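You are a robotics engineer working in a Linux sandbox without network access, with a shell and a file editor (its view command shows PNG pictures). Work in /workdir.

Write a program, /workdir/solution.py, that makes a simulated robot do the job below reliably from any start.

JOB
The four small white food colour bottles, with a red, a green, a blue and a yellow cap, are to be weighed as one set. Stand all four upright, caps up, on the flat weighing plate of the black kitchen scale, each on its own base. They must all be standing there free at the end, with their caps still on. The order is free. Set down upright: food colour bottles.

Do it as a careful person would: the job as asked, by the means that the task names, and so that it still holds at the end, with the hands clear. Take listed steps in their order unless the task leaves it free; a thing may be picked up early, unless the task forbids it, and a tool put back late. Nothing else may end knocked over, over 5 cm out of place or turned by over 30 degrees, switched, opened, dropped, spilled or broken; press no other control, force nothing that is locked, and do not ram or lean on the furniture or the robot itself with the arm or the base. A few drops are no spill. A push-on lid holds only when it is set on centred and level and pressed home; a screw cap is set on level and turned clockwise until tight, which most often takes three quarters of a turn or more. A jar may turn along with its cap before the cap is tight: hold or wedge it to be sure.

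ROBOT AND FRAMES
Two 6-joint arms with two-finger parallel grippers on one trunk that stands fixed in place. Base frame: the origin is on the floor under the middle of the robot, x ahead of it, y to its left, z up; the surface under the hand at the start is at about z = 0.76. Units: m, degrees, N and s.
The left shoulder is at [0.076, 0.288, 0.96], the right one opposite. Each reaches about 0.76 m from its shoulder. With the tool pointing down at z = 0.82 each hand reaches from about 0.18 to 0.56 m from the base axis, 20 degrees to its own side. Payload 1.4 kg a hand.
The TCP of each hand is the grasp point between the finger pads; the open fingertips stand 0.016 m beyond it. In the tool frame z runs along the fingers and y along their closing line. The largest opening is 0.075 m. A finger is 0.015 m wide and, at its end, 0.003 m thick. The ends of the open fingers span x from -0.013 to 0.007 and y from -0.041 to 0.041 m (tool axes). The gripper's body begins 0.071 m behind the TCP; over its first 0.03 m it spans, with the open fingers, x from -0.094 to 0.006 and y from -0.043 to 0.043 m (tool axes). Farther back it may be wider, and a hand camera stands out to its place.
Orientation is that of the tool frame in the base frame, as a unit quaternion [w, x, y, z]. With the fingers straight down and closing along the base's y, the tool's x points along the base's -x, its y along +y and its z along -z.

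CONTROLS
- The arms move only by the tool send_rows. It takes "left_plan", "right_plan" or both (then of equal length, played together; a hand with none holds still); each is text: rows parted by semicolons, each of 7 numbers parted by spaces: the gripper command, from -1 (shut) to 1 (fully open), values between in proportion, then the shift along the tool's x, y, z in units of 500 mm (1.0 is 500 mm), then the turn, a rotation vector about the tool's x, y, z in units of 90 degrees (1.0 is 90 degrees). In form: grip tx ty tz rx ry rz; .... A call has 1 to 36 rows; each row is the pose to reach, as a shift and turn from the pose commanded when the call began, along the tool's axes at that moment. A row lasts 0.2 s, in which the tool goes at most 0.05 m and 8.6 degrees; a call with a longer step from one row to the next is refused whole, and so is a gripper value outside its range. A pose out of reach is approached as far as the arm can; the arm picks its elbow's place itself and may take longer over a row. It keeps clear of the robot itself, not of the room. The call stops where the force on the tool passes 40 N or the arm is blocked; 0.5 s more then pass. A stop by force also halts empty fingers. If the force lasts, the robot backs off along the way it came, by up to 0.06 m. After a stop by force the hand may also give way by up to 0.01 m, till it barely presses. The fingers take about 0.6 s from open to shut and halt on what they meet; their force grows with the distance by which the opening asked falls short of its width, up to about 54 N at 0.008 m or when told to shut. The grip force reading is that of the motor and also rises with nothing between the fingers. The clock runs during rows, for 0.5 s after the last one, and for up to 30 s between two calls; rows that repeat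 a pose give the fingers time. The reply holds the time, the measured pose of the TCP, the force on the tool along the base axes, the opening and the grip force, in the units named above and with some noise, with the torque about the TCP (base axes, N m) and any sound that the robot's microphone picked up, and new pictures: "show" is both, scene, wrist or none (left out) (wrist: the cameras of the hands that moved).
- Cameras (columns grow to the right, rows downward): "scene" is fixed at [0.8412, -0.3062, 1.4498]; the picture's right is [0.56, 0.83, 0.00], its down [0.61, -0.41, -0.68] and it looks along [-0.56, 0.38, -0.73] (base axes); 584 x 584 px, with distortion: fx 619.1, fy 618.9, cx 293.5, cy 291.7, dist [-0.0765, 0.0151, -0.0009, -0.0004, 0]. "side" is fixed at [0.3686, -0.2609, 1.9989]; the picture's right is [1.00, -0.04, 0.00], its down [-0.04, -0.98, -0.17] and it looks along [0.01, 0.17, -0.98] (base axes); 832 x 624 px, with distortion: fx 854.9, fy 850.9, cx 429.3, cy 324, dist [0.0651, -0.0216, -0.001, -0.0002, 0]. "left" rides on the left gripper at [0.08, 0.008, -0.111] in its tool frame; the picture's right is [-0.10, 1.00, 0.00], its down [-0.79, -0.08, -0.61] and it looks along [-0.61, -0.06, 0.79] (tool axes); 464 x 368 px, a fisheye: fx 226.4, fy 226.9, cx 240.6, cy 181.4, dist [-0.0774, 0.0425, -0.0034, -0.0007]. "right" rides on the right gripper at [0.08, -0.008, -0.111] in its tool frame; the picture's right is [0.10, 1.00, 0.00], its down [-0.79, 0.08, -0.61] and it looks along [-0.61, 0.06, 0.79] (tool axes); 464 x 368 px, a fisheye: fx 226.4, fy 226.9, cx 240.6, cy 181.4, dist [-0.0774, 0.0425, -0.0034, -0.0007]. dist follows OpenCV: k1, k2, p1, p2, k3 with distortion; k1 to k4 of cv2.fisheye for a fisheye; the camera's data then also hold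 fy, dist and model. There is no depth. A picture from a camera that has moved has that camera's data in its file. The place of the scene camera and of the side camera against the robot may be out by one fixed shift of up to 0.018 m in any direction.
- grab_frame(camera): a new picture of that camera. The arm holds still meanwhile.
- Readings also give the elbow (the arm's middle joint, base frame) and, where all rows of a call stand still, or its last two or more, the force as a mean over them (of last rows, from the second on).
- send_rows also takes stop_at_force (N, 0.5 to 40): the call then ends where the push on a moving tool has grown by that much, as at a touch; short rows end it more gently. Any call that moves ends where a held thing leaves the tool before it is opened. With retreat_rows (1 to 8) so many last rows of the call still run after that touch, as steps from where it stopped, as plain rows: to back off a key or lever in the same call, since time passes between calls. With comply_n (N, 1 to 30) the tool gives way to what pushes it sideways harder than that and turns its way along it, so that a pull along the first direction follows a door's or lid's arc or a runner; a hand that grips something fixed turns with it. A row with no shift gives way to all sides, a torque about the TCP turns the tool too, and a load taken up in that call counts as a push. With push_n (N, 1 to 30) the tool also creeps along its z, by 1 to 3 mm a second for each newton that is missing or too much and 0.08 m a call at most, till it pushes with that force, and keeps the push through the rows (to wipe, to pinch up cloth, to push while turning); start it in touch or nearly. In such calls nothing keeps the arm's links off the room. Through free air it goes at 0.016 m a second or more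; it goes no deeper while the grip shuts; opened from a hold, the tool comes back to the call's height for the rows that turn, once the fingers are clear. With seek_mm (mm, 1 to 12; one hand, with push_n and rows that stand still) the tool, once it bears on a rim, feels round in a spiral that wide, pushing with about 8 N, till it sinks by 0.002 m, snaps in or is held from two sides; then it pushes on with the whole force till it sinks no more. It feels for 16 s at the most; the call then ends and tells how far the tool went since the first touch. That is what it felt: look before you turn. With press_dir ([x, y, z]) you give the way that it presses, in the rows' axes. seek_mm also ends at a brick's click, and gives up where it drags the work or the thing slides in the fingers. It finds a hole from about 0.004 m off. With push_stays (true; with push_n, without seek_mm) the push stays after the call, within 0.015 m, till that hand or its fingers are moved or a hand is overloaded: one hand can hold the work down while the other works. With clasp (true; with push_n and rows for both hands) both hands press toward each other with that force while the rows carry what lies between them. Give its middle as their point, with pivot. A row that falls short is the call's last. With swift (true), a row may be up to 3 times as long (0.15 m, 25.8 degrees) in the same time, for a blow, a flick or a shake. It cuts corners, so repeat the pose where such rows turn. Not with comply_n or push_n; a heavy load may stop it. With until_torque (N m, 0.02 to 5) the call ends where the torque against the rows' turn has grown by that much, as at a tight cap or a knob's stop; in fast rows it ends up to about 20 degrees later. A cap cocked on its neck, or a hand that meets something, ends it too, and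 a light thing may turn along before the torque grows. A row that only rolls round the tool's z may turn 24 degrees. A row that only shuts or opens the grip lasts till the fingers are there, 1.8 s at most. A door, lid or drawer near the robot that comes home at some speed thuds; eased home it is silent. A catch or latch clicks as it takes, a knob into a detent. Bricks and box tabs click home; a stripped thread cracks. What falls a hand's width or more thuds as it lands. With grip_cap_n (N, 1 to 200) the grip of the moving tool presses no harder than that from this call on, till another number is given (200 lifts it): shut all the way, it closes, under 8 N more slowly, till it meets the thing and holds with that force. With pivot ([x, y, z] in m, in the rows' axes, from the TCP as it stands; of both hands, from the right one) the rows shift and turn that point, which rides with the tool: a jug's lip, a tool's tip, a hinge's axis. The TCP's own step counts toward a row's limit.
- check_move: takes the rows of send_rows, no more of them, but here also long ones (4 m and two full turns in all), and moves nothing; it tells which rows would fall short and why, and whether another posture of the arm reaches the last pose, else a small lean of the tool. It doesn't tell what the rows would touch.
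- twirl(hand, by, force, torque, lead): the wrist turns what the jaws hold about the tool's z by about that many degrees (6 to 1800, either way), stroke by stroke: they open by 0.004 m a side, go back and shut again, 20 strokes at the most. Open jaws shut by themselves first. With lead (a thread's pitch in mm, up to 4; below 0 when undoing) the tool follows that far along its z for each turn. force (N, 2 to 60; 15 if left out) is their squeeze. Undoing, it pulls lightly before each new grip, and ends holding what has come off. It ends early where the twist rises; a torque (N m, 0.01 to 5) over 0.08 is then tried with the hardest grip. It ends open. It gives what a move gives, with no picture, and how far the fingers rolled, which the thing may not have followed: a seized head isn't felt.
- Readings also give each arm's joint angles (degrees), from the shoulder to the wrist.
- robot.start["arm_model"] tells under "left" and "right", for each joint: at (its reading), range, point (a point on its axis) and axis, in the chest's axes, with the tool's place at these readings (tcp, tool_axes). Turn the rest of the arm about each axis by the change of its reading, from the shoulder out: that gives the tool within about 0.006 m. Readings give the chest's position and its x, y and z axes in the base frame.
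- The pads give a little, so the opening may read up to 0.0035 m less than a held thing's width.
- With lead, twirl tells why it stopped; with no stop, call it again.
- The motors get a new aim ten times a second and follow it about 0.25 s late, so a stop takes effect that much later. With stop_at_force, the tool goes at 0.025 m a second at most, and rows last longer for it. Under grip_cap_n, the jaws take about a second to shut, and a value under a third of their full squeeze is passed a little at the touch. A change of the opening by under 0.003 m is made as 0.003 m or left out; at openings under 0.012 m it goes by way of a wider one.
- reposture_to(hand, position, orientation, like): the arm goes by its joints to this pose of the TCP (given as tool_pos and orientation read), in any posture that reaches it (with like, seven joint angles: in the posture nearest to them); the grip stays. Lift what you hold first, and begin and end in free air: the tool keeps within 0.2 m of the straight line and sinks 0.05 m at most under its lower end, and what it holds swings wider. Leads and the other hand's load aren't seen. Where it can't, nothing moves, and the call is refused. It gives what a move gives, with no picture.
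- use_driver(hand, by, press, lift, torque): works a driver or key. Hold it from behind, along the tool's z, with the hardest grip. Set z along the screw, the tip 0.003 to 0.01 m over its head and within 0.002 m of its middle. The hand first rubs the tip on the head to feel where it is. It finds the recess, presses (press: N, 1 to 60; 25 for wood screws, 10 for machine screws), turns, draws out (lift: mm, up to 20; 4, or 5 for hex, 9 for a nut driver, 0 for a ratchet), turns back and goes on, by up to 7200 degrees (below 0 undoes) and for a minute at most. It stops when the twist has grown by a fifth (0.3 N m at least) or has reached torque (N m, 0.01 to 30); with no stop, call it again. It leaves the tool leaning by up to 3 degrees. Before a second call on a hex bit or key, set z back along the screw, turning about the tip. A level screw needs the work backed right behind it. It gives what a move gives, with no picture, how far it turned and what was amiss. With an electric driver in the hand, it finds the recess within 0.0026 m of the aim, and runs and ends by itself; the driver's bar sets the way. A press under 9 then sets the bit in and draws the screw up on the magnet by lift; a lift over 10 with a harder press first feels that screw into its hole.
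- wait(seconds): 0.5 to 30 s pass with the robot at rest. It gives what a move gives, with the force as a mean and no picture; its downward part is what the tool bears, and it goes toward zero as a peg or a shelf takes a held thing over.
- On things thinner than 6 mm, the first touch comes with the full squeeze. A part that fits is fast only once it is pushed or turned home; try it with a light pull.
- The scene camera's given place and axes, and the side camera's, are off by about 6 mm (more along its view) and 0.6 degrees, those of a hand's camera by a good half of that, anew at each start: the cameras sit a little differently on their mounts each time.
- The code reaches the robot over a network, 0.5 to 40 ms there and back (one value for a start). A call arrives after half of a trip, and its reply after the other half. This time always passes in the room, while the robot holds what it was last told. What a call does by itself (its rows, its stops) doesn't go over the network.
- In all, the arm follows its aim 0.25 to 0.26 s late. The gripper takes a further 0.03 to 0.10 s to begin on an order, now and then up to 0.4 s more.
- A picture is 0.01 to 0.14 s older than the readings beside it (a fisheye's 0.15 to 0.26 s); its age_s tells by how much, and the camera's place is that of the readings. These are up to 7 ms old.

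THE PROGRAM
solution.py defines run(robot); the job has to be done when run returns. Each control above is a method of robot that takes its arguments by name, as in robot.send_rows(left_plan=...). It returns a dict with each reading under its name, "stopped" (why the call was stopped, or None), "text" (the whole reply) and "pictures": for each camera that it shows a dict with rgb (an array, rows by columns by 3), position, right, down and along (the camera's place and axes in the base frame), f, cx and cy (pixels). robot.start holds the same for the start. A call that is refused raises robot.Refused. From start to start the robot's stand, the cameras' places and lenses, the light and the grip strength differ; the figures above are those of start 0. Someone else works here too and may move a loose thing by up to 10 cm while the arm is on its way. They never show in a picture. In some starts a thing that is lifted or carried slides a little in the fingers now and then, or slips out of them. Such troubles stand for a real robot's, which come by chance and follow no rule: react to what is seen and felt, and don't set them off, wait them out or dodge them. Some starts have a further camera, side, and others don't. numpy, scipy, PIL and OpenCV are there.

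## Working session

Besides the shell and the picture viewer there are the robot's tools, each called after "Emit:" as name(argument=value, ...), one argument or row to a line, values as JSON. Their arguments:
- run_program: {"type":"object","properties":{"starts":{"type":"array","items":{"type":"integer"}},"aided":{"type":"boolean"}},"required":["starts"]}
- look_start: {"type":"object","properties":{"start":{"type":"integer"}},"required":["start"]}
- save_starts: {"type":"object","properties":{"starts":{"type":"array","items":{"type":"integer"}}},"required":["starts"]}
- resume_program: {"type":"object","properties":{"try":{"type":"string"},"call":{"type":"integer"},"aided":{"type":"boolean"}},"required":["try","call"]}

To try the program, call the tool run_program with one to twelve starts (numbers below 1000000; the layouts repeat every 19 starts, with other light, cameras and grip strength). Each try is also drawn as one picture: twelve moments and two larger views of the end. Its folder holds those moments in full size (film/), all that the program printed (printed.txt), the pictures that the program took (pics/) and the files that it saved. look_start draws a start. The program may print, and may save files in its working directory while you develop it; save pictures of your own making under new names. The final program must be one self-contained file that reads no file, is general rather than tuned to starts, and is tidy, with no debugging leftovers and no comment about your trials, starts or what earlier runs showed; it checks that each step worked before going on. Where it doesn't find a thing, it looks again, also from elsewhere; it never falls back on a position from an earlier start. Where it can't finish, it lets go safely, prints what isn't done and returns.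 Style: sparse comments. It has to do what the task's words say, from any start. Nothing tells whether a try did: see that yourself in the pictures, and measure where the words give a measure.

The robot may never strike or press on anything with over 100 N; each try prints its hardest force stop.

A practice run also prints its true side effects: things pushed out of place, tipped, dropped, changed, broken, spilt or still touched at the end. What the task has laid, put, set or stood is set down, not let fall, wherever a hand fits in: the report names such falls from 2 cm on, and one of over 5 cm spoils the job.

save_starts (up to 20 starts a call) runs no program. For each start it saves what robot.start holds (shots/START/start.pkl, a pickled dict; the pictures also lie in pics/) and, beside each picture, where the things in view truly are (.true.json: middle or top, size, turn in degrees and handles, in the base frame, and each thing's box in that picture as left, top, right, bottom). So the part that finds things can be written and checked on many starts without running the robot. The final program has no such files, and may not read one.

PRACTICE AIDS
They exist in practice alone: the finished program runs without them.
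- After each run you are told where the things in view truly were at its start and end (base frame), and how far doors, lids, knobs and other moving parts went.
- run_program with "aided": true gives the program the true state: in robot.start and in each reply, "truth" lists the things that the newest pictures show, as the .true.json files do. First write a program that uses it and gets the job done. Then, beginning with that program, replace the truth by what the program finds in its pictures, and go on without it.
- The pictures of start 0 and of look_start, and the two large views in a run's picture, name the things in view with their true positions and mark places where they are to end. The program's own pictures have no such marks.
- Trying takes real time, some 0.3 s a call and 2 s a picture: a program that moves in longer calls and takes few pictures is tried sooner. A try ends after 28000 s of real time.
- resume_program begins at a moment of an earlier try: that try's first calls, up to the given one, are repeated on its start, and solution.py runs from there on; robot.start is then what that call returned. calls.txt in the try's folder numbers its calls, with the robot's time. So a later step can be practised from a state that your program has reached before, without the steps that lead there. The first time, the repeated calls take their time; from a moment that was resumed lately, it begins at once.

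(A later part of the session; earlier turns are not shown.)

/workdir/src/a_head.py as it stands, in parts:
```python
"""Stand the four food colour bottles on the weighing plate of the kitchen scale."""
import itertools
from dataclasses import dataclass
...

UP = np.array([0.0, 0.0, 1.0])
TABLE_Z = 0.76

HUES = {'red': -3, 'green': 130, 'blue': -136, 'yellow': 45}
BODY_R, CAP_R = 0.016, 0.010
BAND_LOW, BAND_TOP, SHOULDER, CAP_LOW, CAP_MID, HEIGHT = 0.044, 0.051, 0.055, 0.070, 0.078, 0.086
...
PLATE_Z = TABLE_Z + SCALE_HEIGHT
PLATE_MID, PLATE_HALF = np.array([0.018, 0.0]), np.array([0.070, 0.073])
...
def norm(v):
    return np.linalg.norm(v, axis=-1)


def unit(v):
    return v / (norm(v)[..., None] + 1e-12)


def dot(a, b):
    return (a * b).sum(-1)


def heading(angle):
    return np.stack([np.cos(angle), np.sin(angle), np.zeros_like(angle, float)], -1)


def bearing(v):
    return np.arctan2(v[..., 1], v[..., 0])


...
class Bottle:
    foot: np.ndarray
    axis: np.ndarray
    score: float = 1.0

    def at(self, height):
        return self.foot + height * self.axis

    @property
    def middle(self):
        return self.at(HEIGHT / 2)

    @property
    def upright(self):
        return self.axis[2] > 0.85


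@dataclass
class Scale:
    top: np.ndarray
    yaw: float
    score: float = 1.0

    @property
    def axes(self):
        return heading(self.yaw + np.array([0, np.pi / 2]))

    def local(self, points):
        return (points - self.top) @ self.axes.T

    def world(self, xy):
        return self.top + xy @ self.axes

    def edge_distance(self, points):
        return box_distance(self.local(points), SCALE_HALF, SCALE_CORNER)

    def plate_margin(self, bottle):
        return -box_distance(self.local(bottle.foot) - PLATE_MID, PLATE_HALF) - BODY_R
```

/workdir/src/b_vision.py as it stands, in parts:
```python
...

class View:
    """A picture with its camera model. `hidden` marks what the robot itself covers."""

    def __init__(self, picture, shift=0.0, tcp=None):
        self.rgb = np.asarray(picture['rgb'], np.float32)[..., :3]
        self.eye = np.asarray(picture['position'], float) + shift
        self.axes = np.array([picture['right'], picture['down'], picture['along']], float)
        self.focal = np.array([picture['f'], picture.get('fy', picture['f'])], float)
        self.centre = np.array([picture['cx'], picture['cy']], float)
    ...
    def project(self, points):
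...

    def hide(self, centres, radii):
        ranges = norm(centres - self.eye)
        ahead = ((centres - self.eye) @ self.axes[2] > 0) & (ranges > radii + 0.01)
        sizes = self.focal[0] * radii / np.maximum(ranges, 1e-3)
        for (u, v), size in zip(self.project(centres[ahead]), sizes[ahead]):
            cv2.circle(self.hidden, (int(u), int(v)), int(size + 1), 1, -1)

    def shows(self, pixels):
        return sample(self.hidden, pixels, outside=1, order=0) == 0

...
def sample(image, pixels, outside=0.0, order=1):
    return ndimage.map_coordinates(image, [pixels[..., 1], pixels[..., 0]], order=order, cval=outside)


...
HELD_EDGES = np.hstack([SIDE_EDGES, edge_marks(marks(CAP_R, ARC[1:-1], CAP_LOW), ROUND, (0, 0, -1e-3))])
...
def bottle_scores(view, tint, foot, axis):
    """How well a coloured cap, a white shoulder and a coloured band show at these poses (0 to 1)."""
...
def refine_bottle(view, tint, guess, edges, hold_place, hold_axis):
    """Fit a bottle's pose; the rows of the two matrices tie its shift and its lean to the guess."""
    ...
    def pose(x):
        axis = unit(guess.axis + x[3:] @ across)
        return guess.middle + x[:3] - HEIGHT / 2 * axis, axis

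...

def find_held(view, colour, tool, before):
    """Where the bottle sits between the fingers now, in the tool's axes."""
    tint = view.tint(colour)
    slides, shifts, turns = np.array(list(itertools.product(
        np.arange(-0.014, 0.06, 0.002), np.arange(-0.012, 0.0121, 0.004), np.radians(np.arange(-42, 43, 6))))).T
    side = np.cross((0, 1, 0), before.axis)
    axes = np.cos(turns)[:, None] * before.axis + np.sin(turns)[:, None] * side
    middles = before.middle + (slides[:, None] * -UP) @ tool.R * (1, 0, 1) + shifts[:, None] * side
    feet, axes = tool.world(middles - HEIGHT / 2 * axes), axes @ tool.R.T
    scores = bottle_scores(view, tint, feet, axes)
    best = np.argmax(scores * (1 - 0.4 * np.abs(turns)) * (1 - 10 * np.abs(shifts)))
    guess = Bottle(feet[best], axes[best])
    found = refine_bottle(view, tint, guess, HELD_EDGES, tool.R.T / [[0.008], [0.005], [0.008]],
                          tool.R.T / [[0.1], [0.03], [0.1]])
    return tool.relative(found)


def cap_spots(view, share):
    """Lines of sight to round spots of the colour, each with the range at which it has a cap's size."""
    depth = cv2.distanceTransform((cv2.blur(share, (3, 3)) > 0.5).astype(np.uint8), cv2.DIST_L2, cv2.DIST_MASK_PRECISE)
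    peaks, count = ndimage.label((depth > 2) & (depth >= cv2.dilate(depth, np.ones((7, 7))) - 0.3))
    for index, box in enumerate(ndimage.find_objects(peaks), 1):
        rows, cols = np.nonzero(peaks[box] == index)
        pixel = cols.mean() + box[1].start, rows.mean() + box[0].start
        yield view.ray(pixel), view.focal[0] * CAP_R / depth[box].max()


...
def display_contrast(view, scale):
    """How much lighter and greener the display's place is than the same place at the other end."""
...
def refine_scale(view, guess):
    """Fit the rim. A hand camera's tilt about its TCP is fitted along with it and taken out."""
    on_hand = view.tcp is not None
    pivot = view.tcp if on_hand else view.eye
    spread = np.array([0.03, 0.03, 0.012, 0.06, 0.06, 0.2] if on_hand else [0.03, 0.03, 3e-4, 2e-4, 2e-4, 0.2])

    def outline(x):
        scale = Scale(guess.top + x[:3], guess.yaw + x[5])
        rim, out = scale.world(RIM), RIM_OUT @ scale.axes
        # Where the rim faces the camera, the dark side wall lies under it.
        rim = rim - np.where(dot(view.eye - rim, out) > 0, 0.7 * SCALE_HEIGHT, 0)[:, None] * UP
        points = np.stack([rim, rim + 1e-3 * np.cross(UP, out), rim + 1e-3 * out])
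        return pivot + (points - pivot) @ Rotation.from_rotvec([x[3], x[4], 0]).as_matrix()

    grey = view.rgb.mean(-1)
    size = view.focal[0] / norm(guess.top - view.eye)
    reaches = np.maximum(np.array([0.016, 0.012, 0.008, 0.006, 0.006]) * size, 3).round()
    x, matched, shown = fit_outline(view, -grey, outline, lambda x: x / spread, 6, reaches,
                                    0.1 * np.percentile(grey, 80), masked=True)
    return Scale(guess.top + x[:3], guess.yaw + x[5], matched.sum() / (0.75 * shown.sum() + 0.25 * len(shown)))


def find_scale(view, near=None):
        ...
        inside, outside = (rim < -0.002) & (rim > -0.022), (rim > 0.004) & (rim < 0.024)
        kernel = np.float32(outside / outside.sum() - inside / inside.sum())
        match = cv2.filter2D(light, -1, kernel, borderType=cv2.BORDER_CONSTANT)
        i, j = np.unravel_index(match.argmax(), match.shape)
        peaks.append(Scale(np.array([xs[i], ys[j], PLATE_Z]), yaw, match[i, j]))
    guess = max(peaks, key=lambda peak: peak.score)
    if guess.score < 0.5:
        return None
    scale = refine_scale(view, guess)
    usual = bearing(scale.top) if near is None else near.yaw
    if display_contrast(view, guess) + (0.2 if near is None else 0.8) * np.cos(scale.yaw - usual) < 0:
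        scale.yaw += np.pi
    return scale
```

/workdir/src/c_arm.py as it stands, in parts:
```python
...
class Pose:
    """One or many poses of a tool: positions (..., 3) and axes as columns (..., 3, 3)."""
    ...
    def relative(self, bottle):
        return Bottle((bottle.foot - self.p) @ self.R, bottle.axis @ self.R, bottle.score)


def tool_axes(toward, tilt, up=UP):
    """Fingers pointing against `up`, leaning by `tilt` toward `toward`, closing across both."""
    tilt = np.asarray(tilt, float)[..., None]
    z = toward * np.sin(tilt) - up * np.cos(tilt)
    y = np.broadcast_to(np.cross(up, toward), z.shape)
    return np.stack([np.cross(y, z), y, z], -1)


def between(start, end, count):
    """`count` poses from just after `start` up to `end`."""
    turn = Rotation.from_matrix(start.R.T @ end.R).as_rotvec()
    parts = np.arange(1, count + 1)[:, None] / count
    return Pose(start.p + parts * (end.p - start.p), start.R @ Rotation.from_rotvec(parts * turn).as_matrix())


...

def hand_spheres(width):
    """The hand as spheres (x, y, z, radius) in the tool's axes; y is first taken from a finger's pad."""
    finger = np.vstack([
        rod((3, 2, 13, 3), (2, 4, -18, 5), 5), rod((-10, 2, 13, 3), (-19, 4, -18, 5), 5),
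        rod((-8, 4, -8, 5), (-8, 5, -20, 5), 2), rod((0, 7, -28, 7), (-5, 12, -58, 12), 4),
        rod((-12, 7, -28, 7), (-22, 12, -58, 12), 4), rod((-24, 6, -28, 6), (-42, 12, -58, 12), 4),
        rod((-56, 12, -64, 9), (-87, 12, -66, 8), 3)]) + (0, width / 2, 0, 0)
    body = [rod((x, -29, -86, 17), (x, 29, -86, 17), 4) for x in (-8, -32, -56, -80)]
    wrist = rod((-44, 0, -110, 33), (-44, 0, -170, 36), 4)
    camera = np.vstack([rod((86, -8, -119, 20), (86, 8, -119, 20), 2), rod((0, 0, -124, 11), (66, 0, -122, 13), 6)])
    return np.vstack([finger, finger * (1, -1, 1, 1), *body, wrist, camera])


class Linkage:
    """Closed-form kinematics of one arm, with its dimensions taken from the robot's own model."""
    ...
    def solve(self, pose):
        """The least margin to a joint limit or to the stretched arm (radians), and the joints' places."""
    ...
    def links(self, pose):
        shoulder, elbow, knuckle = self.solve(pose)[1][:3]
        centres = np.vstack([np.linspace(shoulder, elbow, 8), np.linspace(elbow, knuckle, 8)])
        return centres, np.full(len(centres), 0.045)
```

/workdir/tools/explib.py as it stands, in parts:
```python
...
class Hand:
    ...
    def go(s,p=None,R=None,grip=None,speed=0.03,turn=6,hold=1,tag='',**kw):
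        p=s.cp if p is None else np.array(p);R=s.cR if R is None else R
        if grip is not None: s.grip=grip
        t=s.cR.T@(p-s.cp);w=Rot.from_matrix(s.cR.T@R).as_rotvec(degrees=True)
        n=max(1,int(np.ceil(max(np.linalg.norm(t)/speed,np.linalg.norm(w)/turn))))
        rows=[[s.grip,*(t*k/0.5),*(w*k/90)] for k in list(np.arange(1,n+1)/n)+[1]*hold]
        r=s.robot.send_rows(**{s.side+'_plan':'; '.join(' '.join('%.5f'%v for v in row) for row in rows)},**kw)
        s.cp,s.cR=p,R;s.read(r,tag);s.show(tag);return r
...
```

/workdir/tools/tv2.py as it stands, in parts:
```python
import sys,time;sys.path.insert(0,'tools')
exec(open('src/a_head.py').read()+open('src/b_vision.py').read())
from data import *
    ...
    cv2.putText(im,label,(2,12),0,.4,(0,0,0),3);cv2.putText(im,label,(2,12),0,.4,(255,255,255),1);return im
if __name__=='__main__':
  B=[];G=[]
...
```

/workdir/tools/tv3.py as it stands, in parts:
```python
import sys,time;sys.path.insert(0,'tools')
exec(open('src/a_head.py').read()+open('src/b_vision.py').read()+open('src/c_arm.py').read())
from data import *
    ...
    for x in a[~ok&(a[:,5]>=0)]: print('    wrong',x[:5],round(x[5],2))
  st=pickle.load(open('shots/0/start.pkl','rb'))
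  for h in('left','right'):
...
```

View /workdir/view/a.png

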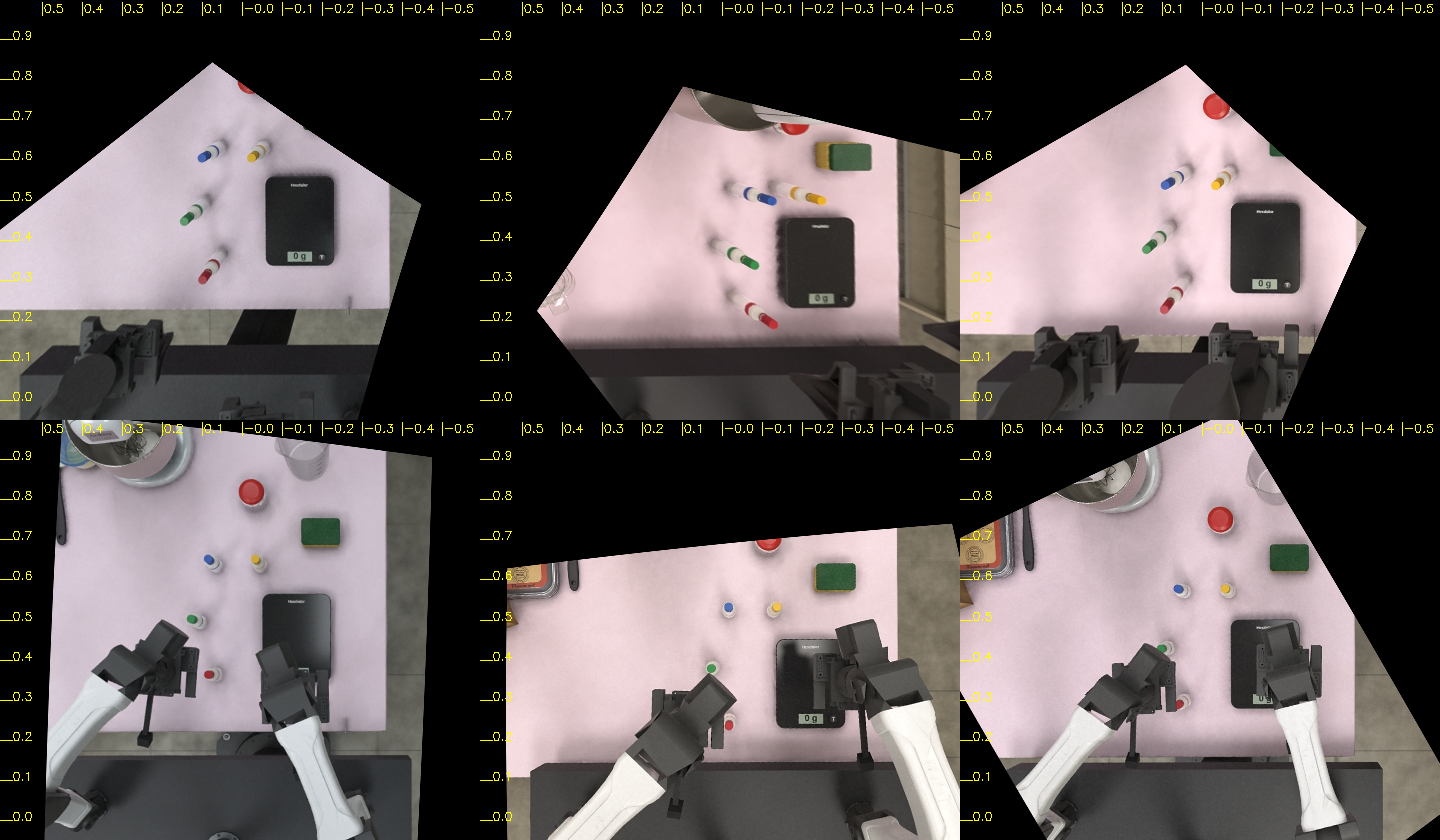

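```bash
cd /workdir && df -h . | tail -1 && python3 - <<'E'
import re
h=open('src/a_head.py').read()
h=h.replace('''    @property
    def upright(self):
        return self.axis[2] > 0.85
''','''    @property
    def upright(self):
        return self.axis[2] > 0.85

    @property
    def lowest(self):
        return self.foot[2] + min(HEIGHT * self.axis[2], 0) - BODY_R * norm(self.axis[:2])

    def moved(self, shift):
        return Bottle(self.foot + shift, self.axis, self.score)

    def squared(self):
        """Exactly upright or exactly level."""
        axis = UP if self.upright else heading(bearing(self.axis))
        return Bottle(self.at(SHOULDER) - SHOULDER * axis, axis, self.score)

    def near(self, other, distance):
        return norm(self.middle - other.middle) < distance and dot(self.axis, other.axis) > 0.9

    def spheres(self):
        return self.at(np.array([[0.012], [0.03], [0.048], [0.076]])), np.array([0.018, 0.016, 0.016, 0.012])

    def distance(self, points):
        height = (points - self.foot) @ self.axis
        outward = norm(points - self.at(height[..., None])) - np.interp(height, (SHOULDER, CAP_LOW), (BODY_R, CAP_R))
        return np.hypot(np.maximum(outward, 0), height - np.clip(height, 0, HEIGHT))
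''')
h=h.replace('''    def plate_margin(self, bottle):''','''    def level(self, point):
        """The height of the surface under a point."""
        return PLATE_Z if self.edge_distance(point) < 0 else TABLE_Z

    def plate_margin(self, bottle):''')
open('src/a_head.py','w').write(h)

v=open('src/b_vision.py').read()
v=v.replace('''    def hide(self, centres, radii):''','''    def correct(self, turn, shift):
        """Turn the camera about the TCP that carries it, then shift it."""
        if self.tcp is not None:
            self.eye, self.axes = self.tcp + (self.eye - self.tcp) @ turn.T, self.axes @ turn.T
        self.eye = self.eye + shift

    def hide(self, centres, radii):''')
old=v[v.index('def find_held'):v.index('def cap_spots')]
new='''def find_held(view, colour, tool, before):
    """Where the bottle sits between the fingers now, in the tool's axes."""
    tint = view.tint(colour)
    slides, shifts, offsets, turns = np.array(list(itertools.product(
        np.arange(-0.014, 0.06, 0.002), np.arange(-0.012, 0.0121, 0.006), (-0.004, 0, 0.004),
        np.radians(np.arange(-42, 43, 7))))).T[..., None]
    side = np.cross(ACROSS, before.axis)
    axes = np.cos(turns) * before.axis + np.sin(turns) * side
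    middles = before.middle - slides * tool.R[2] * (1 - ACROSS) + shifts * side + offsets * ACROSS
    feet, axes = tool.world(middles - HEIGHT / 2 * axes), axes @ tool.R.T
    scores = bottle_scores(view, tint, feet, axes)
    best = np.argmax(scores * ((1 - 0.4 * np.abs(turns)) * (1 - 10 * np.abs(shifts)))[:, 0])
    found = refine_bottle(view, tint, Bottle(feet[best], axes[best]), HELD_EDGES,
                          tool.R.T / [[0.008], [0.005], [0.008]], tool.R.T / [[0.1], [0.03], [0.1]])
    return tool.relative(found)


'''
v=v.replace(old,new)
v=v.replace('''    """Fit the rim. A hand camera's tilt about its TCP is fitted along with it and taken out."""''','''    """Fit the rim. A hand camera's true tilt and height are fitted along with it and corrected."""''')
v=v.replace('''    return Scale(guess.top + x[:3], guess.yaw + x[5], matched.sum() / (0.75 * shown.sum() + 0.25 * len(shown)))
''','''    score = matched.sum() / (0.75 * shown.sum() + 0.25 * len(shown))
    if score > SURE_SCALE:
        view.correct(Rotation.from_rotvec([x[3], x[4], 0]).as_matrix(), -x[2] * UP)
    return Scale(guess.top + x[:3] * (1, 1, 0), guess.yaw + x[5], score)
''')
v=v.replace('''    scale = refine_scale(view, guess)
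    usual = bearing(scale.top) if near is None else near.yaw
    if display_contrast(view, guess) + (0.2 if near is None else 0.8) * np.cos(scale.yaw - usual) < 0:
        scale.yaw += np.pi
    return scale
''','''    usual = bearing(guess.top) if near is None else near.yaw
    if display_contrast(view, guess) + (0.2 if near is None else 0.8) * np.cos(guess.yaw - usual) < 0:
        guess.yaw += np.pi
    scale = refine_scale(view, guess)
    return scale if scale.score > SURE_SCALE else None


def bare_cells(view, scale):
    """Which cells of the table's grid show at all, and which have the colour found round the scale."""
    pixels = view.project(GRID)
    shown = view.shows(pixels) & (view.eye[2] - TABLE_Z > 0.4 * norm(GRID - view.eye))
    ring = shown & (np.abs(scale.edge_distance(GRID) - 0.055) < 0.03)
    if ring.sum() < 50:
        return ring & False, ring & False
    colours = np.stack([sample(plane, pixels) for plane in cv2.split(cv2.blur(view.rgb, (3, 3)))], -1)
    ratios = colours / np.maximum(np.median(colours[ring], 0), 1)
    return shown, shown & (np.ptp(ratios, axis=-1) < 0.1) & (np.abs(ratios.mean(-1) - 0.95) < 0.33)
''')
v=v.replace('''class View:''','''SURE_BOTTLE, SURE_SCALE = 0.55, 0.6
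CELL = 0.01
GRID = np.stack(np.meshgrid(np.arange(0.1, 0.9, CELL), np.arange(-0.7, 0.7, CELL), [TABLE_Z], indexing='ij'), -1)[:, :, 0]


class View:''')
open('src/b_vision.py','w').write(v)
h=open('src/a_head.py').read()
h=h.replace("UP = np.array([0.0, 0.0, 1.0])\n","UP = np.array([0.0, 0.0, 1.0])\nACROSS = np.array([0.0, 1.0, 0.0])  # the fingers' closing line, in the tool's axes\n")
open('src/a_head.py','w').write(h)

a=open('src/c_arm.py').read()
old=a[a.index('def between'):a.index('def rod')]
new='''def backing(pose):
    """The way by which the open hand leaves a bottle, and against which it comes in."""
    return unit(UP - pose.R[..., 2])


def turn_between(start, end):
    return Rotation.from_matrix(np.swapaxes(start.R, -1, -2) @ end.R).as_rotvec()


def between(start, end, parts):
    turns = Rotation.from_rotvec(np.multiply.outer(parts, turn_between(start, end))).as_matrix()
    return Pose(start.p + np.multiply.outer(parts, end.p - start.p), start.R @ turns)


def trace(stations, step, turn=0.1):
    """Poses at most a step and a turn apart, from just after the first station through the others."""
    legs = []
    for start, end in zip(stations, stations[1:]):
        count = int(max(norm(end.p - start.p) / step, norm(turn_between(start, end)) / turn)) + 1
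        legs.append(between(start, end, np.arange(1, count + 1) / count))
    return Pose(np.concatenate([leg.p for leg in legs]), np.concatenate([leg.R for leg in legs]))


'''
a=a.replace(old,new)
a=a.replace("def hand_spheres(width):","@functools.lru_cache\ndef hand_spheres(width):")
a=a.rstrip('\n')+'''


OPEN, AJAR = 0.075, 0.054
GRIP_FORCE = 28
SLOW, STEADY, BRISK = 0.01, 0.018, 0.03  # metres a row


class Hand:
    """One arm. Rows count from the last commanded pose, which is kept in `aim`."""

    def __init__(self, robot, side):
        self.robot, self.side = robot, side
        self.linkage = Linkage(robot.start['arm_model'][side], np.array(robot.start['chest position']))
        self.read(robot.start)
        self.aim, self.opening = self.pose, self.width
        self.offset = np.zeros(3)  # where the readings put a thing, less where the map has it
        self.load = None

    def read(self, reply):
        w, *xyz = reply[f'{self.side}_orientation']
        self.pose = Pose(np.array(reply[f'{self.side}_tool_pos']), Rotation.from_quat([*xyz, w]).as_matrix())
        self.width = reply[f'{self.side}_width']

    def play(self, poses, **options):
        """Send the poses as rows. False if the arm was stopped or fell short."""
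        grip = np.full(len(poses.p), np.clip(2 * self.opening / OPEN - 1, -1, 1))
        rows = np.c_[grip, (poses.p - self.aim.p) @ self.aim.R / 0.5, turn_between(self.aim, poses) / (np.pi / 2)]
        plan = '; '.join(' '.join(f'{value:.5f}' for value in row) for row in [*rows, rows[-1]])
        reply = self.robot.send_rows(**{f'{self.side}_plan': plan}, **options)
        self.read(reply)
        done = not reply['stopped'] and 'short by' not in reply['text'] and norm(self.pose.p - poses.p[-1]) < 0.035
        self.aim = poses[-1] if done else self.pose
        return done

    def follow(self, stations, speed=BRISK):
        poses = trace([self.aim, *stations], speed)
        return all(self.play(poses[first:first + 24]) for first in range(0, len(poses.p), 24))

    def shift(self, shift, speed=SLOW):
        return self.follow([self.aim.moved(shift)], speed)

    def servo(self, goal, speed=SLOW, tolerance=0.005):
        """Go on by what the readings say is missing, as the soft joints trail their command."""
        if not self.follow([Pose(self.aim.p + goal.p - self.pose.p, goal.R)], speed):
            return False
        miss = goal.p - self.pose.p
        return norm(miss) < tolerance or self.shift(0.6 * miss)

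    def set_opening(self, opening):
        self.opening = opening
        self.play(self.aim[None], grip_cap_n=GRIP_FORCE)

    def lower_to_touch(self, depth):
        """Go down in small steps until the tool no longer follows, then take the pressure off."""
        lags = [self.pose.p[2] - self.aim.p[2]]
        for _ in range(int(depth / 0.004)):
            if not self.shift(-0.004 * UP):
                return True
            lags.append(self.pose.p[2] - self.aim.p[2])
            if lags[-1] - min(lags[-4:]) > 0.005 and len(lags) > 2:
                self.shift(0.004 * UP)
                return True
        return False

    def spheres(self):
        return [np.concatenate(parts) for parts in zip(self.linkage.spheres(self.pose, self.width),
                                                       self.linkage.links(self.pose))]


'''
open('src/c_arm.py','w').write(a)
h=open('src/a_head.py').read().replace('import itertools','import functools\nimport itertools')
open('src/a_head.py','w').write(h)
E
cat > src/d_plan.py <<'E'
# ---------------------------------------------------------------- planning

BLOCKED = 100.0  # the cost of a collision or of a pose out of reach
BAR_FRONT, BAR_TOP = 0.15, 0.835  # the robot's own crossbar
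CLUTTER_TOP = TABLE_Z + 0.07
CARRY_Z = TABLE_Z + 0.045  # the height of a carried bottle's lowest point
LOOK_BACK, NEAR_BACK = 0.125, 0.05
SLOT_SPREAD = 0.035
SWINGS = np.radians(np.arange(-165, 166, 15))


def strain(gap, tight, good):
    """0 from a good gap on, 1 at a tight one."""
    return np.clip((good - gap) / (good - tight), 0, 3) ** 3 + BLOCKED * (gap < 0)


def grid_value(field, points):
    cells = (points[..., :2] - GRID[0, 0, :2]) / CELL
    return ndimage.map_coordinates(field, [cells[..., 0], cells[..., 1]], order=1, mode='nearest')


def grips(bottle):
    """Ways to hold the bottle, as its pose in the tool's axes, each with a cost."""
    if bottle.upright:
        choices = itertools.product((8, 18, 27, 35, 42, 48, 54, 60, 66), (0.033, 0.04, 0.047))
    else:
        choices = itertools.product((-90, -66, -55, -45, -35, 50, 55, 60, 66, 90), (0.034, 0.042))
    for degrees, height in choices:
        tilt = np.radians(degrees)
        axis = -np.array([np.sin(tilt), 0, np.cos(tilt)])
        foot = -height * axis
        if not bottle.upright:
            # Keep the fingertips off the surface that the bottle lies on.
            down = np.sign(tilt) * np.cross(ACROSS, axis) * -1
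            foot += (max(down @ (-0.013, 0, 0.016), down @ (0.007, 0, 0.016)) - 0.01) * down
        yield 30 * (height - 0.033) + 0.3 * ((abs(degrees) - 20) / 40) ** 2, Bottle(foot, axis)


def holds(held, goal, base):
    """The tool poses that have the held bottle at the goal, and how far each swings from the arm's plane."""
    tilt = np.arctan2(-held.axis[0], -held.axis[2])
    if goal.upright:
        swings, toward = SWINGS, heading(bearing(goal.foot - base) + SWINGS)
    else:
        swings, toward = np.zeros(1), -np.sign(tilt) * UP[None]
    R = tool_axes(toward, tilt, goal.axis)
    return Pose(goal.foot - R @ held.foot, R), swings


@dataclass
class Hold:
    cost: float = np.inf
    pose: Pose = None
    goal: Bottle = None


@dataclass
class Transfer:
    cost: float = np.inf
    hand: Hand = None
    colour: str = None
    held: Bottle = None
    grasp: Pose = None
    opening: float = OPEN
    goals: list = None


class Table:
    """The map of the work place, and what can be done in it without touching anything."""

    def __init__(self, hands):
        self.hands = hands
        self.scale = None
        self.bottles = {}
        self.to_clutter = np.ones(GRID.shape[:2])
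        self.bare_within = np.zeros(GRID.shape[:2])

    def chart(self, views):
        """Note where the views show bare table, and where things other than the scale and the bottles."""
        for view, bottle in itertools.product(views, self.bottles.values()):
            centres, radii = bottle.spheres()
            view.hide(centres, radii + 0.014)
        shown, bare = np.any([bare_cells(view, self.scale) for view in views], 0)
        clutter = ndimage.binary_opening(shown & ~bare & (self.scale.edge_distance(GRID) > 0.035), np.ones((2, 2)))
        self.to_clutter = np.minimum(CELL * ndimage.distance_transform_edt(np.pad(~clutter, 1))[1:-1, 1:-1], 1)
        self.bare_within = CELL * ndimage.distance_transform_edt(ndimage.binary_closing(bare))

    def rested(self, bottle):
        bottle = bottle.squared()
        return bottle.moved((self.scale.level(bottle.middle) - bottle.lowest) * UP)

    def bottle_gap(self, centres, radii, skip):
        gaps = [(bottle.distance(centres) - radii).min(-1) for colour, bottle in self.bottles.items() if colour != skip]
        return np.min(gaps, 0, initial=1.0)

    def costs(self, hand, poses, opening, skip=None, held=None):
        """For each pose, how near it comes to the arm's limits and to other things."""
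        centres, radii = hand.linkage.spheres(poses, opening)
        if held is not None:
            centres, radii = np.concatenate([centres, poses.world(held.spheres()[0])], -2), np.r_[radii, held.spheres()[1]]

        def gap(sideways, top):
            return (np.hypot(np.maximum(sideways, 0), np.maximum(centres[..., 2] - top, 0)) - radii).min(-1)

        ground = gap(0, TABLE_Z)
        if self.scale is not None:
            ground = np.minimum(ground, gap(self.scale.edge_distance(centres), PLATE_Z))
        other = next(other for other in self.hands if other is not hand)
        other_centres, other_radii = other.spheres()
        apart = norm(centres[..., ::4, None, :] - other_centres[::3]) - radii[::4, None] - other_radii[::3]
        return (strain(hand.linkage.solve(poses.moved(hand.offset))[0] - 0.02, 0.04, 0.2)
                + strain(self.bottle_gap(centres, radii, skip), 0.006, 0.024)
                + strain(ground, 0.003, 0.016)
                + strain(gap(centres[..., 0] - BAR_FRONT, BAR_TOP), 0.01, 0.04)
                + strain(apart.min((-1, -2)) - 0.02, 0.01, 0.06)
                + np.minimum(strain(gap(grid_value(self.to_clutter, centres), CLUTTER_TOP), 0.002, 0.02), 1.5))

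    def best_hold(self, hand, colour, held, goals, opening, like=None):
        """The cheapest way to have the bottle at one of the goals, with room for the hand to come and go."""
        best = Hold()
        for cost, goal in goals:
            if cost >= best.cost:
                continue
            poses, swings = holds(held, goal, hand.linkage.base)
            reached = hand.linkage.solve(poses.moved(hand.offset))[0] > 0.02
            if not reached.any():
                continue
            poses, swings = poses[reached], swings[reached]
            ways = np.multiply.outer((0, 0.02, 0.045, 0.08, LOOK_BACK, 0), backing(poses))
            ways[-1] = (CARRY_Z - goal.lowest) * UP
            costs = cost + self.costs(hand, poses.moved(ways), opening, colour).max(0) + 0.25 * swings ** 2
            if like is not None:
                costs += 0.5 * norm(turn_between(like, poses))
            if costs.min() < best.cost:
                best = Hold(costs.min(), poses[costs.argmin()], goal)
        return best

    def best_transfer(self, hand, colour, goals, like=None):
        best = Transfer()
        bottle = self.bottles[colour]
        for (cost, held), (extra, opening) in itertools.product(grips(bottle), ((0, OPEN), (0.6, AJAR))):
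            if cost + extra >= best.cost:
                continue
            pick = self.best_hold(hand, colour, held, [(cost + extra, bottle)], opening, like)
            if pick.cost < min(best.cost, BLOCKED):
                total = pick.cost + self.best_hold(hand, colour, held, goals, AJAR).cost
                if total < min(best.cost, BLOCKED):
                    best = Transfer(total, hand, colour, held, pick.pose, opening, goals)
        return best

    def ranked(self, goals, colour, count, tight=0.012, good=0.032):
        """The cheapest goals that are clear of the other bottles."""
        goals = [(cost + strain(self.bottle_gap(*goal.spheres(), colour) - 0.004, tight, good), goal) for cost, goal in goals]
        return sorted((pair for pair in goals if pair[0] < BLOCKED), key=lambda pair: pair[0])[:count]

    def slots(self, hand, colour):
        """Places on the plate. Those that later bottles would bar come first."""
        steps = np.array(list(itertools.product((-1, -0.5, 0, 0.5, 1), repeat=2)))
        feet = self.scale.world(PLATE_MID + SLOT_SPREAD * steps)
        depth = 14 * norm((feet - hand.linkage.base)[:, :2]) + 5 * norm(feet - self.bottles[colour].foot)
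        costs = depth.max() - depth + 2.0 * (np.abs(steps).min(1) < 1)
        goals = self.ranked([(cost, Bottle(foot, UP)) for cost, foot in zip(costs, feet)], colour, 8, 0.008, 0.026)
        return [(cost - min(goals[0][0], 1.5), goal) for cost, goal in goals]

    def spots(self, hand, colour, lying=False):
        """Roomy places on the bare table from which this hand can take the bottle on."""
        feet = GRID[::4, ::4].reshape(-1, 3)
        outward = (feet - hand.linkage.base) * (1, 1, 0)
        fit = (grid_value(self.bare_within, feet) > (0.07 if lying else 0.045)) & (self.scale.edge_distance(feet) > 0.06)
        fit &= (norm(outward) > 0.28) & (norm(outward) < (0.38 if lying else 0.56))
        goals = [Bottle(foot + BODY_R * UP - HEIGHT / 2 * unit(out), unit(out)) if lying else Bottle(foot, UP)
                 for foot, out in zip(feet[fit], outward[fit])]
        costs = [3 * norm(goal.middle - self.bottles[colour].middle) for goal in goals]
        return self.ranked(zip(costs, goals), colour, 30, 0.04, 0.08)

    def refuges(self, colour, bottle):
        """Flat places close under a bottle that is working loose."""
        shifts = np.vstack([np.zeros(3), *(reach * heading(np.arange(8) * np.pi / 4) for reach in (0.02, 0.04, 0.07))])
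        goals = []
        for shift in shifts:
            goal = self.rested(bottle.moved(shift))
            centres, radii = goal.spheres()
            on_table = (self.scale.edge_distance(centres) - radii).min() > 0.012
            if on_table or (goal.upright and self.scale.plate_margin(goal) > 0.005):
                cluttered = on_table and grid_value(self.to_clutter, centres).min() < 0.03
                goals.append((25 * norm(shift) + 3 * cluttered, goal))
        return self.ranked(goals, colour, 8)

    def route(self, hand, goal, opening, colour=None, held=None):
        """The cost and the stations of the best way to the goal. A load stays as low as it can."""
        start = hand.aim
        aside = heading(bearing(goal.p - start.p) + np.pi / 2)
        choices = sorted((rise * (3 if held is None else 25) + 5 * abs(detour) + 0.3 * level, rise, detour, level)
                         for rise in (0, 0.02, 0.045, 0.075, 0.11) for detour in (0, -0.04, 0.04, -0.09, 0.09)
                         for level in (False, True))
        best = np.inf, None
        for cost, rise, detour, level in choices:
            if cost >= best[0]:
                break
            first, last = start.moved(rise * UP), goal.moved(rise * UP)
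            middle = between(first, last, 0.5).moved(detour * aside)
            if level:
                middle = Pose(middle.p, tool_axes(heading(bearing(middle.p - hand.linkage.base)), 0.4))
            stations = [first, middle, last, goal] if rise else [middle, goal]
            costs = self.costs(hand, trace([start, *stations], 0.015), opening, colour, held)
            cost += costs.max() + 0.1 * costs.sum()
            if cost < best[0]:
                best = cost, stations
        return best


E
cat > tools/tp1.py <<'E'
import sys,time,types;sys.path.insert(0,'tools')
exec(''.join(open(f'src/{f}.py').read() for f in('a_head','b_vision','c_arm','d_plan')))
import pickle
np.set_printoptions(precision=3,suppress=True,linewidth=200)
st=pickle.load(open('shots/0/start.pkl','rb'));rb=types.SimpleNamespace(start=st)
L,R=Hand(rb,'left'),Hand(rb,'right')
def rest(h): h.pose=h.aim=Pose(h.linkage.base+[.18,.03*np.sign(h.linkage.base[1]),.06],tool_axes(heading(np.array(0.)),.45))
rest(L);rest(R)
def world(d):
    T=Table([L,R]);T.scale=Scale(np.array([.45,-.16,PLATE_Z])+d,0.)
    T.bottles={c:Bottle(np.array([x,y,.76])+d,UP) for c,(x,y) in dict(red=(.36,.04),green=(.49,.08),blue=(.63,.04),yellow=(.63,-.07)).items()}
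    T.bare_within=CELL*ndimage.distance_transform_edt((GRID[...,0]>.225+d[0])&(GRID[...,1]>-.36+d[1])&(GRID[...,0]<.75+d[0])&(T.scale.edge_distance(GRID)>0))
    return T
def desc(held): return f't{np.degrees(np.arctan2(-held.axis[0],-held.axis[2])):.0f} h{-held.foot@held.axis*1000:.0f}'
if __name__=='__main__':
  for d in np.array([[0,0,0],[-.05,0,0],[-.1,-.05,0]]):
    T=world(d)
    for c in sorted(T.bottles,key=lambda c:-T.bottles[c].foot[0]+T.bottles[c].foot[1]*.1):
        t0=time.time();p=T.best_transfer(R,c,T.slots(R,c));h=T.best_hold(R,c,p.held,p.goals,AJAR)
        R.aim=p.grasp.moved(.045*UP);rc,stn=T.route(R,h.pose.moved(.027*UP),.031,c,p.held)
        print(c,round(p.cost,2),desc(p.held),p.opening,'az',np.degrees(bearing(p.grasp.R[:,1]))-90,'place',round(h.cost,2),T.scale.local(h.goal.foot)-PLATE_MID,round(np.degrees(bearing(h.pose.R[:,1]))-90),'route',round(rc,2),len(stn),stn[-2].p,round(time.time()-t0,2))
        T.bottles[c]=h.goal
E
python3 tools/tp1.py
```

```text
/dev/vda        252G  1.8G   80G   3% /
yellow 0.09 t42 h33 0.075 az 21.974507991471967 place 0.0 [0.035 0.035] 22 route 0.0 2 [ 0.567 -0.098  0.838] 0.07
blue 0.24 t48 h33 0.075 az 30.815705751729197 place 0.02 [ 0.035 -0.035] 13 route 2.2 4 [ 0.503 -0.195  0.883] 0.26
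green 0.03 t27 h33 0.075 az 41.46770541610911 place 0.0 [-0.035  0.035] 25 route 0.0 2 [ 0.462 -0.023  0.838] 0.05
red 0.08 t27 h33 0.075 az 48.57633437499737 place 0.07 [-0.035 -0.035] 46 route 0.46 2 [ 0.311 -0.104  0.838] 0.25
yellow 0.01 t27 h33 0.075 az 23.86017519134235 place 0.0 [0.035 0.035] 24 route 0.0 2 [ 0.516 -0.098  0.838] 0.05
blue 0.12 t42 h33 0.075 az 33.17851165939274 place 0.03 [ 0.035 -0.035] 15 route 1.22 4 [ 0.453 -0.195  0.858] 0.17
green 0.01 t27 h33 0.075 az 45.0 place 0.0 [-0.035  0.035] 28 route 0.0 2 [ 0.411 -0.023  0.838] 0.09
red 0.09 t27 h33 0.075 az 53.67317404787977 place 0.08 [-0.035 -0.035] 48 route 0.46 2 [ 0.261 -0.104  0.838] 0.23
yellow 0.0 t18 h33 0.075 az 20.95577673063218 place 0.0 [0.035 0.035] 20 route 0.0 2 [ 0.467 -0.148  0.838] 0.13
blue 0.09 t35 h33 0.075 az 31.675468738109217 place 0.05 [ 0.035 -0.035] 24 route 0.78 2 [ 0.546 -0.17   0.838] 0.17
green 0.0 t18 h33 0.075 az 45.0 place 0.0 [-0.035 -0.035] 11 route 0.15 2 [ 0.361 -0.108  0.838] 0.08
red 0.24 t18 h33 0.075 az 55.40771131249005 place 0.24 [-0.035  0.035] 40 route 0.0 2 [ 0.296 -0.092  0.838] 0.27
```

```bash
cd /workdir && python3 - <<'E'
p=open('src/d_plan.py').read()
p=p.replace('''        depth = 14 * norm((feet - hand.linkage.base)[:, :2]) + 5 * norm(feet - self.bottles[colour].foot)
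''','''        source = np.mean([bottle.foot for name, bottle in self.bottles.items()
                          if name == colour or self.scale.plate_margin(bottle) < 0], 0)
        depth = 14 * norm((feet - hand.linkage.base)[:, :2]) + 10 * norm(feet - source)
''')
p=p.replace("down = np.sign(tilt) * np.cross(ACROSS, axis) * -1","down = np.sign(tilt) * np.cross(axis, ACROSS)")
open('src/d_plan.py','w').write(p)
E
python3 tools/tp1.py | cut -c1-150 | head -4; cat > tools/tp2.py <<'E'
import sys;sys.path.insert(0,'tools')
from tp1 import *
for pos in ([.3,.04],[.4,.05],[.5,.03],[.6,-.03],[.65,.04],[.47,-.16]):
    for h in(R,L):
        line=f'{pos} {h.side[0]} '
        t0=time.time()
        for ang in range(0,360,30):
            T=world(np.zeros(3));a=heading(np.radians(ang));T.bottles={'red':T.rested(Bottle(np.array([*pos,.776])-.043*a,a))}
            p=T.best_transfer(h,'red',T.spots(R,'red'))
            if p.cost>3:
                q=T.best_transfer(h,'red',T.spots(R,'red',True))
                if q.cost+1<p.cost: line+=f' [L{desc(q.held).split()[0]} {q.cost:.1f}]';continue
            line+=f' [{desc(p.held).split()[0]} {p.cost:.1f}]' if p.held else ' [--]'
        print(line,round(time.time()-t0,1))
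g=[h for c,h in grips(T.bottles['red'])]
for held in g[::2]:
    P=holds(held,T.bottles['red'],R.linkage.base)[0][0];print(desc(held),(P.p[2]-PLATE_Z).round(4),(P.world(np.array([[-.013,0,.016],[.007,0,.016]]))[:,2]-PLATE_Z).round(4),end='; ')
E
python3 tools/tp2.py
```

```text
yellow 0.09 t42 h33 0.075 az 21.974507991471967 place 0.0 [ 0.035 -0.035] 13 route 0.0 2 [ 0.567 -0.133  0.838] 0.07
blue 0.31 t48 h33 0.075 az 30.815705751729197 place 0.09 [0.035 0.035] -8 route 0.0 2 [ 0.567 -0.043  0.838] 0.07
green 0.03 t27 h33 0.075 az 41.46770541610911 place 0.0 [-0.035 -0.035] 16 route 0.2 2 [ 0.422 -0.049  0.838] 0.05
red 0.27 t18 h33 0.075 az 48.57633437499737 place 0.27 [-0.035  0.035] 40 route 0.0 2 [ 0.396 -0.043  0.838] 0.3
[0.3, 0.04] r  [Lt90 1.1] [Lt90 1.2] [Lt90 1.2] [Lt90 1.2] [Lt90 1.1] [t55 0.7] [t55 1.0] [t-45 3.2] [t-45 1.1] [t-45 1.1] [t50 0.3] [t60 2.3] 9.8
[0.3, 0.04] l  [Lt90 1.1] [t60 1.4] [t50 0.3] [t-45 1.1] [t-45 1.1] [Lt-66 0.6] [Lt-66 0.7] [t55 0.7] [t60 2.4] [Lt90 1.1] [Lt90 1.1] [Lt90 1.1] 11.5
[0.4, 0.05] r  [--] [--] [--] [--] [--] [t50 0.4] [t-45 1.2] [t-45 1.2] [t-45 1.2] [t-45 1.2] [t50 0.4] [--] 6.1
[0.4, 0.05] l  [Lt90 1.4] [Lt90 1.3] [t50 0.3] [t50 1.1] [t-45 1.1] [t-45 1.1] [t-45 1.1] [t50 0.3] [Lt-66 0.9] [Lt90 1.3] [Lt90 1.4] [Lt90 1.5] 7.0
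[0.5, 0.03] r  [--] [--] [--] [--] [--] [t50 0.3] [t-45 1.3] [t-45 1.3] [t-45 1.3] [t-45 1.3] [--] [--] 4.1
[0.5, 0.03] l  [--] [--] [--] [t50 0.7] [t-45 1.2] [t-45 1.2] [t-45 1.2] [t55 0.4] [--] [--] [--] [--] 5.7
[0.6, -0.03] r  [--] [--] [--] [--] [--] [t50 2.6] [t-45 1.6] [t-45 1.6] [t-45 1.6] [--] [--] [--] 2.7
[0.6, -0.03] l  [--] [--] [--] [--] [t-45 1.8] [t-45 1.5] [t-45 1.9] [--] [--] [--] [--] [--] 3.0
[0.65, 0.04] r  [--] [--] [--] [--] [--] [--] [--] [t-35 2.8] [--] [--] [--] [--] 0.7
[0.65, 0.04] l  [--] [--] [--] [--] [t-35 2.7] [t-45 1.7] [t-45 2.1] [--] [--] [--] [--] [--] 3.2
[0.47, -0.16] r  [--] [--] [Lt90 3.3] [Lt90 2.1] [t50 0.7] [t-45 1.6] [t-45 1.6] [t-45 1.6] [t-35 1.4] [t50 0.7] [Lt90 1.9] [Lt90 2.9] 11.9
[0.47, -0.16] l  [--] [--] [--] [t-35 1.5] [t-35 1.5] [t-45 1.6] [t-35 1.9] [--] [--] [--] [--] [--] 4.2
t-90 h34 0.042 [0.026 0.026]; t-66 h34 0.0353 [0.026 0.018]; t-55 h34 0.0316 [0.026 0.015]; t-45 h34 0.0281 [0.026 0.012]; t-35 h34 0.0245 [0.026 0.01 ]; t50 h34 0.0338 [0.013 0.026]; t55 h34 0.0351 [0.015 0.026]; t60 h34 0.0364 [0.016 0.026]; t66 h34 0.0378 [0.018 0.026]; t90 h34 0.042 [0.026 0.026]; 
```

```bash
cd /workdir && cut -c1-260 runs/004_start3/printed.txt | sed -n '14,70p'; echo; cut -c1-200 runs/004_start5/printed.txt | head -30;  cut -c1-200 runs/004_start4/printed.txt | head -30
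```

```text
    open 38.6 in tool [-3. -1.  0.] tilt 0.0 z 0.819 w 0.056 0.0 None []
green [0.49  0.08  0.803] tilt 26.978095630877565
    shut 49.7 in tool [-1. -0. -1.] tilt 1.0 z 0.802 w 0.0307 21.8 None []
    lift 51.7 in tool [13. -1. 27.] tilt 7.0 z 0.877 w 0.0301 23.6 None []
    over 54.7 in tool [12. 14. 87.] tilt 0.0 z 0.819 w 0.0 16.8 stopped in row 9 (right hand): the held thing left the tool; the commanded pose is now the measured one ['stopped in row 9 (right hand): the held thing left the tool; the commanded pose is now the
    open 56.4 in tool [12. 13. 86.] tilt 0.0 z 0.819 w 0.0559 0.1 None []
green [ 0.462 -0.133  0.821] tilt 15.0
  MOVED at 63.9 green food colour bottle [ 0.461 -0.133  0.819  0.   ] -> [ 0.453 -0.131  0.82   0.002] -111.0
  MOVED at 63.9 blue food colour bottle [ 0.508 -0.124  0.819  0.   ] -> [ 0.603 -0.122  0.776  0.092] -41.0
  MOVED shut 68.6 blue food colour bottle [ 0.603 -0.122  0.776  0.092] -> [ 0.641 -0.154  0.776  0.09 ] 141.0
    shut 68.6 in tool [ 64.  14. -16.] tilt 90.0 z 0.794 w 0.0 2.3 None []
    lift 70.3 in tool [87. 16. 99.] tilt 90.0 z 0.794 w 0.0 1.6 None []
    open 71.9 in tool [ 87.  16. 100.] tilt 90.0 z 0.794 w 0.0566 0.1 None []
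lying green
red [0.36  0.04  0.803] tilt 15.0
  MOVED at 79.8 red food colour bottle [0.36  0.04  0.801 0.   ] -> [0.37  0.054 0.802 0.024] -89.0
    shut 80.7 in tool [ 80.  -1. -28.] tilt 90.0 z 0.776 w 0.0699 0.1 stopped in row 1 (right hand): the force on the tool passed its limit at 40 N (the readings are from after the stop); the commanded pose is now the measured one ['stops so far: 1, the hardes
    lift 82.4 in tool [105.   8.  92.] tilt 90.0 z 0.776 w 0.0379 0.0 None ['stops so far: 1, the hardest at 40 N']
    over 84.6 in tool [102. 156.  93.] tilt 90.0 z 0.776 w 0.0 38.6 None ['stops so far: 1, the hardest at 40 N']
    open 86.1 in tool [104. 156.  93.] tilt 90.0 z 0.776 w 0.0567 0.0 None ['stops so far: 1, the hardest at 40 N']
lying red

yellow [ 0.58  -0.07   0.803] tilt 26.22782271902572
    shut 11.7 in tool [ 3. -3.  3.] tilt 0.0 z 0.802 w 0.0307 24.4 None []
    lift 12.8 in tool [ 4. -3.  4.] tilt 2.0 z 0.836 w 0.0307 23.6 None []
    over 14.8 in tool [ 1. -2.  3.] tilt 1.0 z 0.845 w 0.0307 23.2 None []
    low 15.7 in tool [ 1. -2.  2.] tilt 0.0 z 0.834 w 0.0307 23.4 None []
    down 17.5 in tool [ 0. -2.  1.] tilt 1.0 z 0.82 w 0.0307 23.9 None []
    open 19.3 in tool [ 1. -3.  3.] tilt 0.0 z 0.819 w 0.0559 0.1 None []
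blue [0.58  0.04  0.803] tilt 36.57224567009067
    shut 30.4 in tool [ 4. -8.  1.] tilt 0.0 z 0.802 w 0.0312 23.0 None []
    lift 31.5 in tool [ 5. -7.  1.] tilt 0.0 z 0.855 w 0.0312 23.1 None []
    over 33.9 in tool [ 1. -4.  1.] tilt 2.0 z 0.847 w 0.0312 23.4 None []
    low 34.9 in tool [ 1. -3.  1.] tilt 0.0 z 0.835 w 0.0312 23.1 None []
    down 36.6 in tool [ 1. -4. -0.] tilt 2.0 z 0.82 w 0.0312 22.8 None []
    open 38.4 in tool [ 1. -4.  2.] tilt 0.0 z 0.819 w 0.0562 0.1 None []
green [0.44  0.08  0.803] tilt 21.771593385968018
    shut 49.5 in tool [  2. -10.   1.] tilt 0.0 z 0.801 w 0.0304 23.8 None []
    lift 51.3 in tool [ 6. -8.  5.] tilt 1.0 z 0.921 w 0.0304 23.7 None []
    over 54.1 in tool [-3. -3. -1.] tilt 0.0 z 0.927 w 0.0304 23.7 None []
    low 55.6 in tool [-3. -3. -1.] tilt 1.0 z 0.837 w 0.0304 23.8 None []
    down 57.4 in tool [-4. -3. -2.] tilt 1.0 z 0.82 w 0.0304 23.7 None []
    open 59.1 in tool [-4. -4.  0.] tilt 0.0 z 0.819 w 0.0564 0.0 None []
red [0.31  0.04  0.803] tilt 15.0
    shut 70.3 in tool [  1. -10.   0.] tilt 1.0 z 0.802 w 0.0304 21.8 None []
    lift 72.0 in tool [  0. -10.   2.] tilt 2.0 z 0.917 w 0.0304 21.6 None []
    over 74.2 in tool [-3. -4.  1.] tilt 1.0 z 0.925 w 0.0304 21.9 None []
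    low 75.8 in tool [-4. -5.  0.] tilt 1.0 z 0.836 w 0.0304 21.0 None []
    down 77.5 in tool [-3. -5. -1.] tilt 1.0 z 0.82 w 0.0304 21.4 None []
    open 79.3 in tool [-3. -6.  1.] tilt 0.0 z 0.819 w 0.0564 0.1 None []
yellow [ 0.53  -0.12   0.803] tilt 16.898454469494975
    shut 11.8 in tool [ 4. -2.  2.] tilt 1.0 z 0.802 w 0.0303 22.2 None []
    lift 12.9 in tool [ 4. -2.  3.] tilt 3.0 z 0.837 w 0.0303 22.3 None []
    over 14.9 in tool [4. 1. 1.] tilt 2.0 z 0.846 w 0.0303 22.3 None []
    low 15.8 in tool [ 3. -0.  1.] tilt 1.0 z 0.834 w 0.0303 21.9 None []
    down 17.6 in tool [ 3.  1. -0.] tilt 1.0 z 0.82 w 0.0303 21.9 None []
    open 19.3 in tool [4. 1. 1.] tilt 0.0 z 0.819 w 0.0564 0.1 None []
blue [ 0.53  -0.01   0.803] tilt 23.895435837051863
    shut 30.7 in tool [ 5. -2. -0.] tilt 1.0 z 0.802 w 0.0312 21.6 None []
    lift 31.8 in tool [ 6. -3.  1.] tilt 2.0 z 0.839 w 0.0312 21.6 None []
    over 34.2 in tool [ 4. -0. -2.] tilt 1.0 z 0.849 w 0.0312 21.7 None []
    low 35.1 in tool [ 4.  0. -2.] tilt 1.0 z 0.836 w 0.0312 21.2 None []
    down 36.9 in tool [ 3. -1. -3.] tilt 1.0 z 0.82 w 0.0312 21.8 None []
    open 38.2 in tool [-1. -0. -5.] tilt 0.0 z 0.819 w 0.0561 0.1 None []
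green [0.39  0.03  0.803] tilt 15.0
    shut 49.6 in tool [ 3. -2.  3.] tilt 0.0 z 0.802 w 0.0303 22.8 None []
    lift 51.4 in tool [ 2. -2.  4.] tilt 2.0 z 0.915 w 0.0303 22.3 None []
    over 54.1 in tool [ 0. -0.  1.] tilt 1.0 z 0.925 w 0.0303 22.4 None []
    low 55.6 in tool [-0.  0.  1.] tilt 0.0 z 0.834 w 0.0303 21.6 None []
    down 57.4 in tool [-1. -0.  1.] tilt 0.0 z 0.819 w 0.0303 22.2 None []
    open 59.1 in tool [-0. -0.  1.] tilt 0.0 z 0.819 w 0.0564 0.1 None []
red [ 0.26  -0.01   0.803] tilt 15.0
    shut 70.6 in tool [ 3. -3.  3.] tilt 0.0 z 0.801 w 0.0309 22.1 None []
    lift 72.3 in tool [ 2. -2.  4.] tilt 2.0 z 0.918 w 0.0309 22.3 None []
    over 74.4 in tool [-1. -0.  1.] tilt 1.0 z 0.925 w 0.0309 22.7 None []
    low 76.0 in tool [-2. -1.  0.] tilt 0.0 z 0.835 w 0.0309 22.6 None []
    down 77.7 in tool [-2. -1.  0.] tilt 0.0 z 0.819 w 0.0309 22.4 None []
    open 79.5 in tool [-1. -1.  1.] tilt 0.0 z 0.819 w 0.0558 0.2 None []
```

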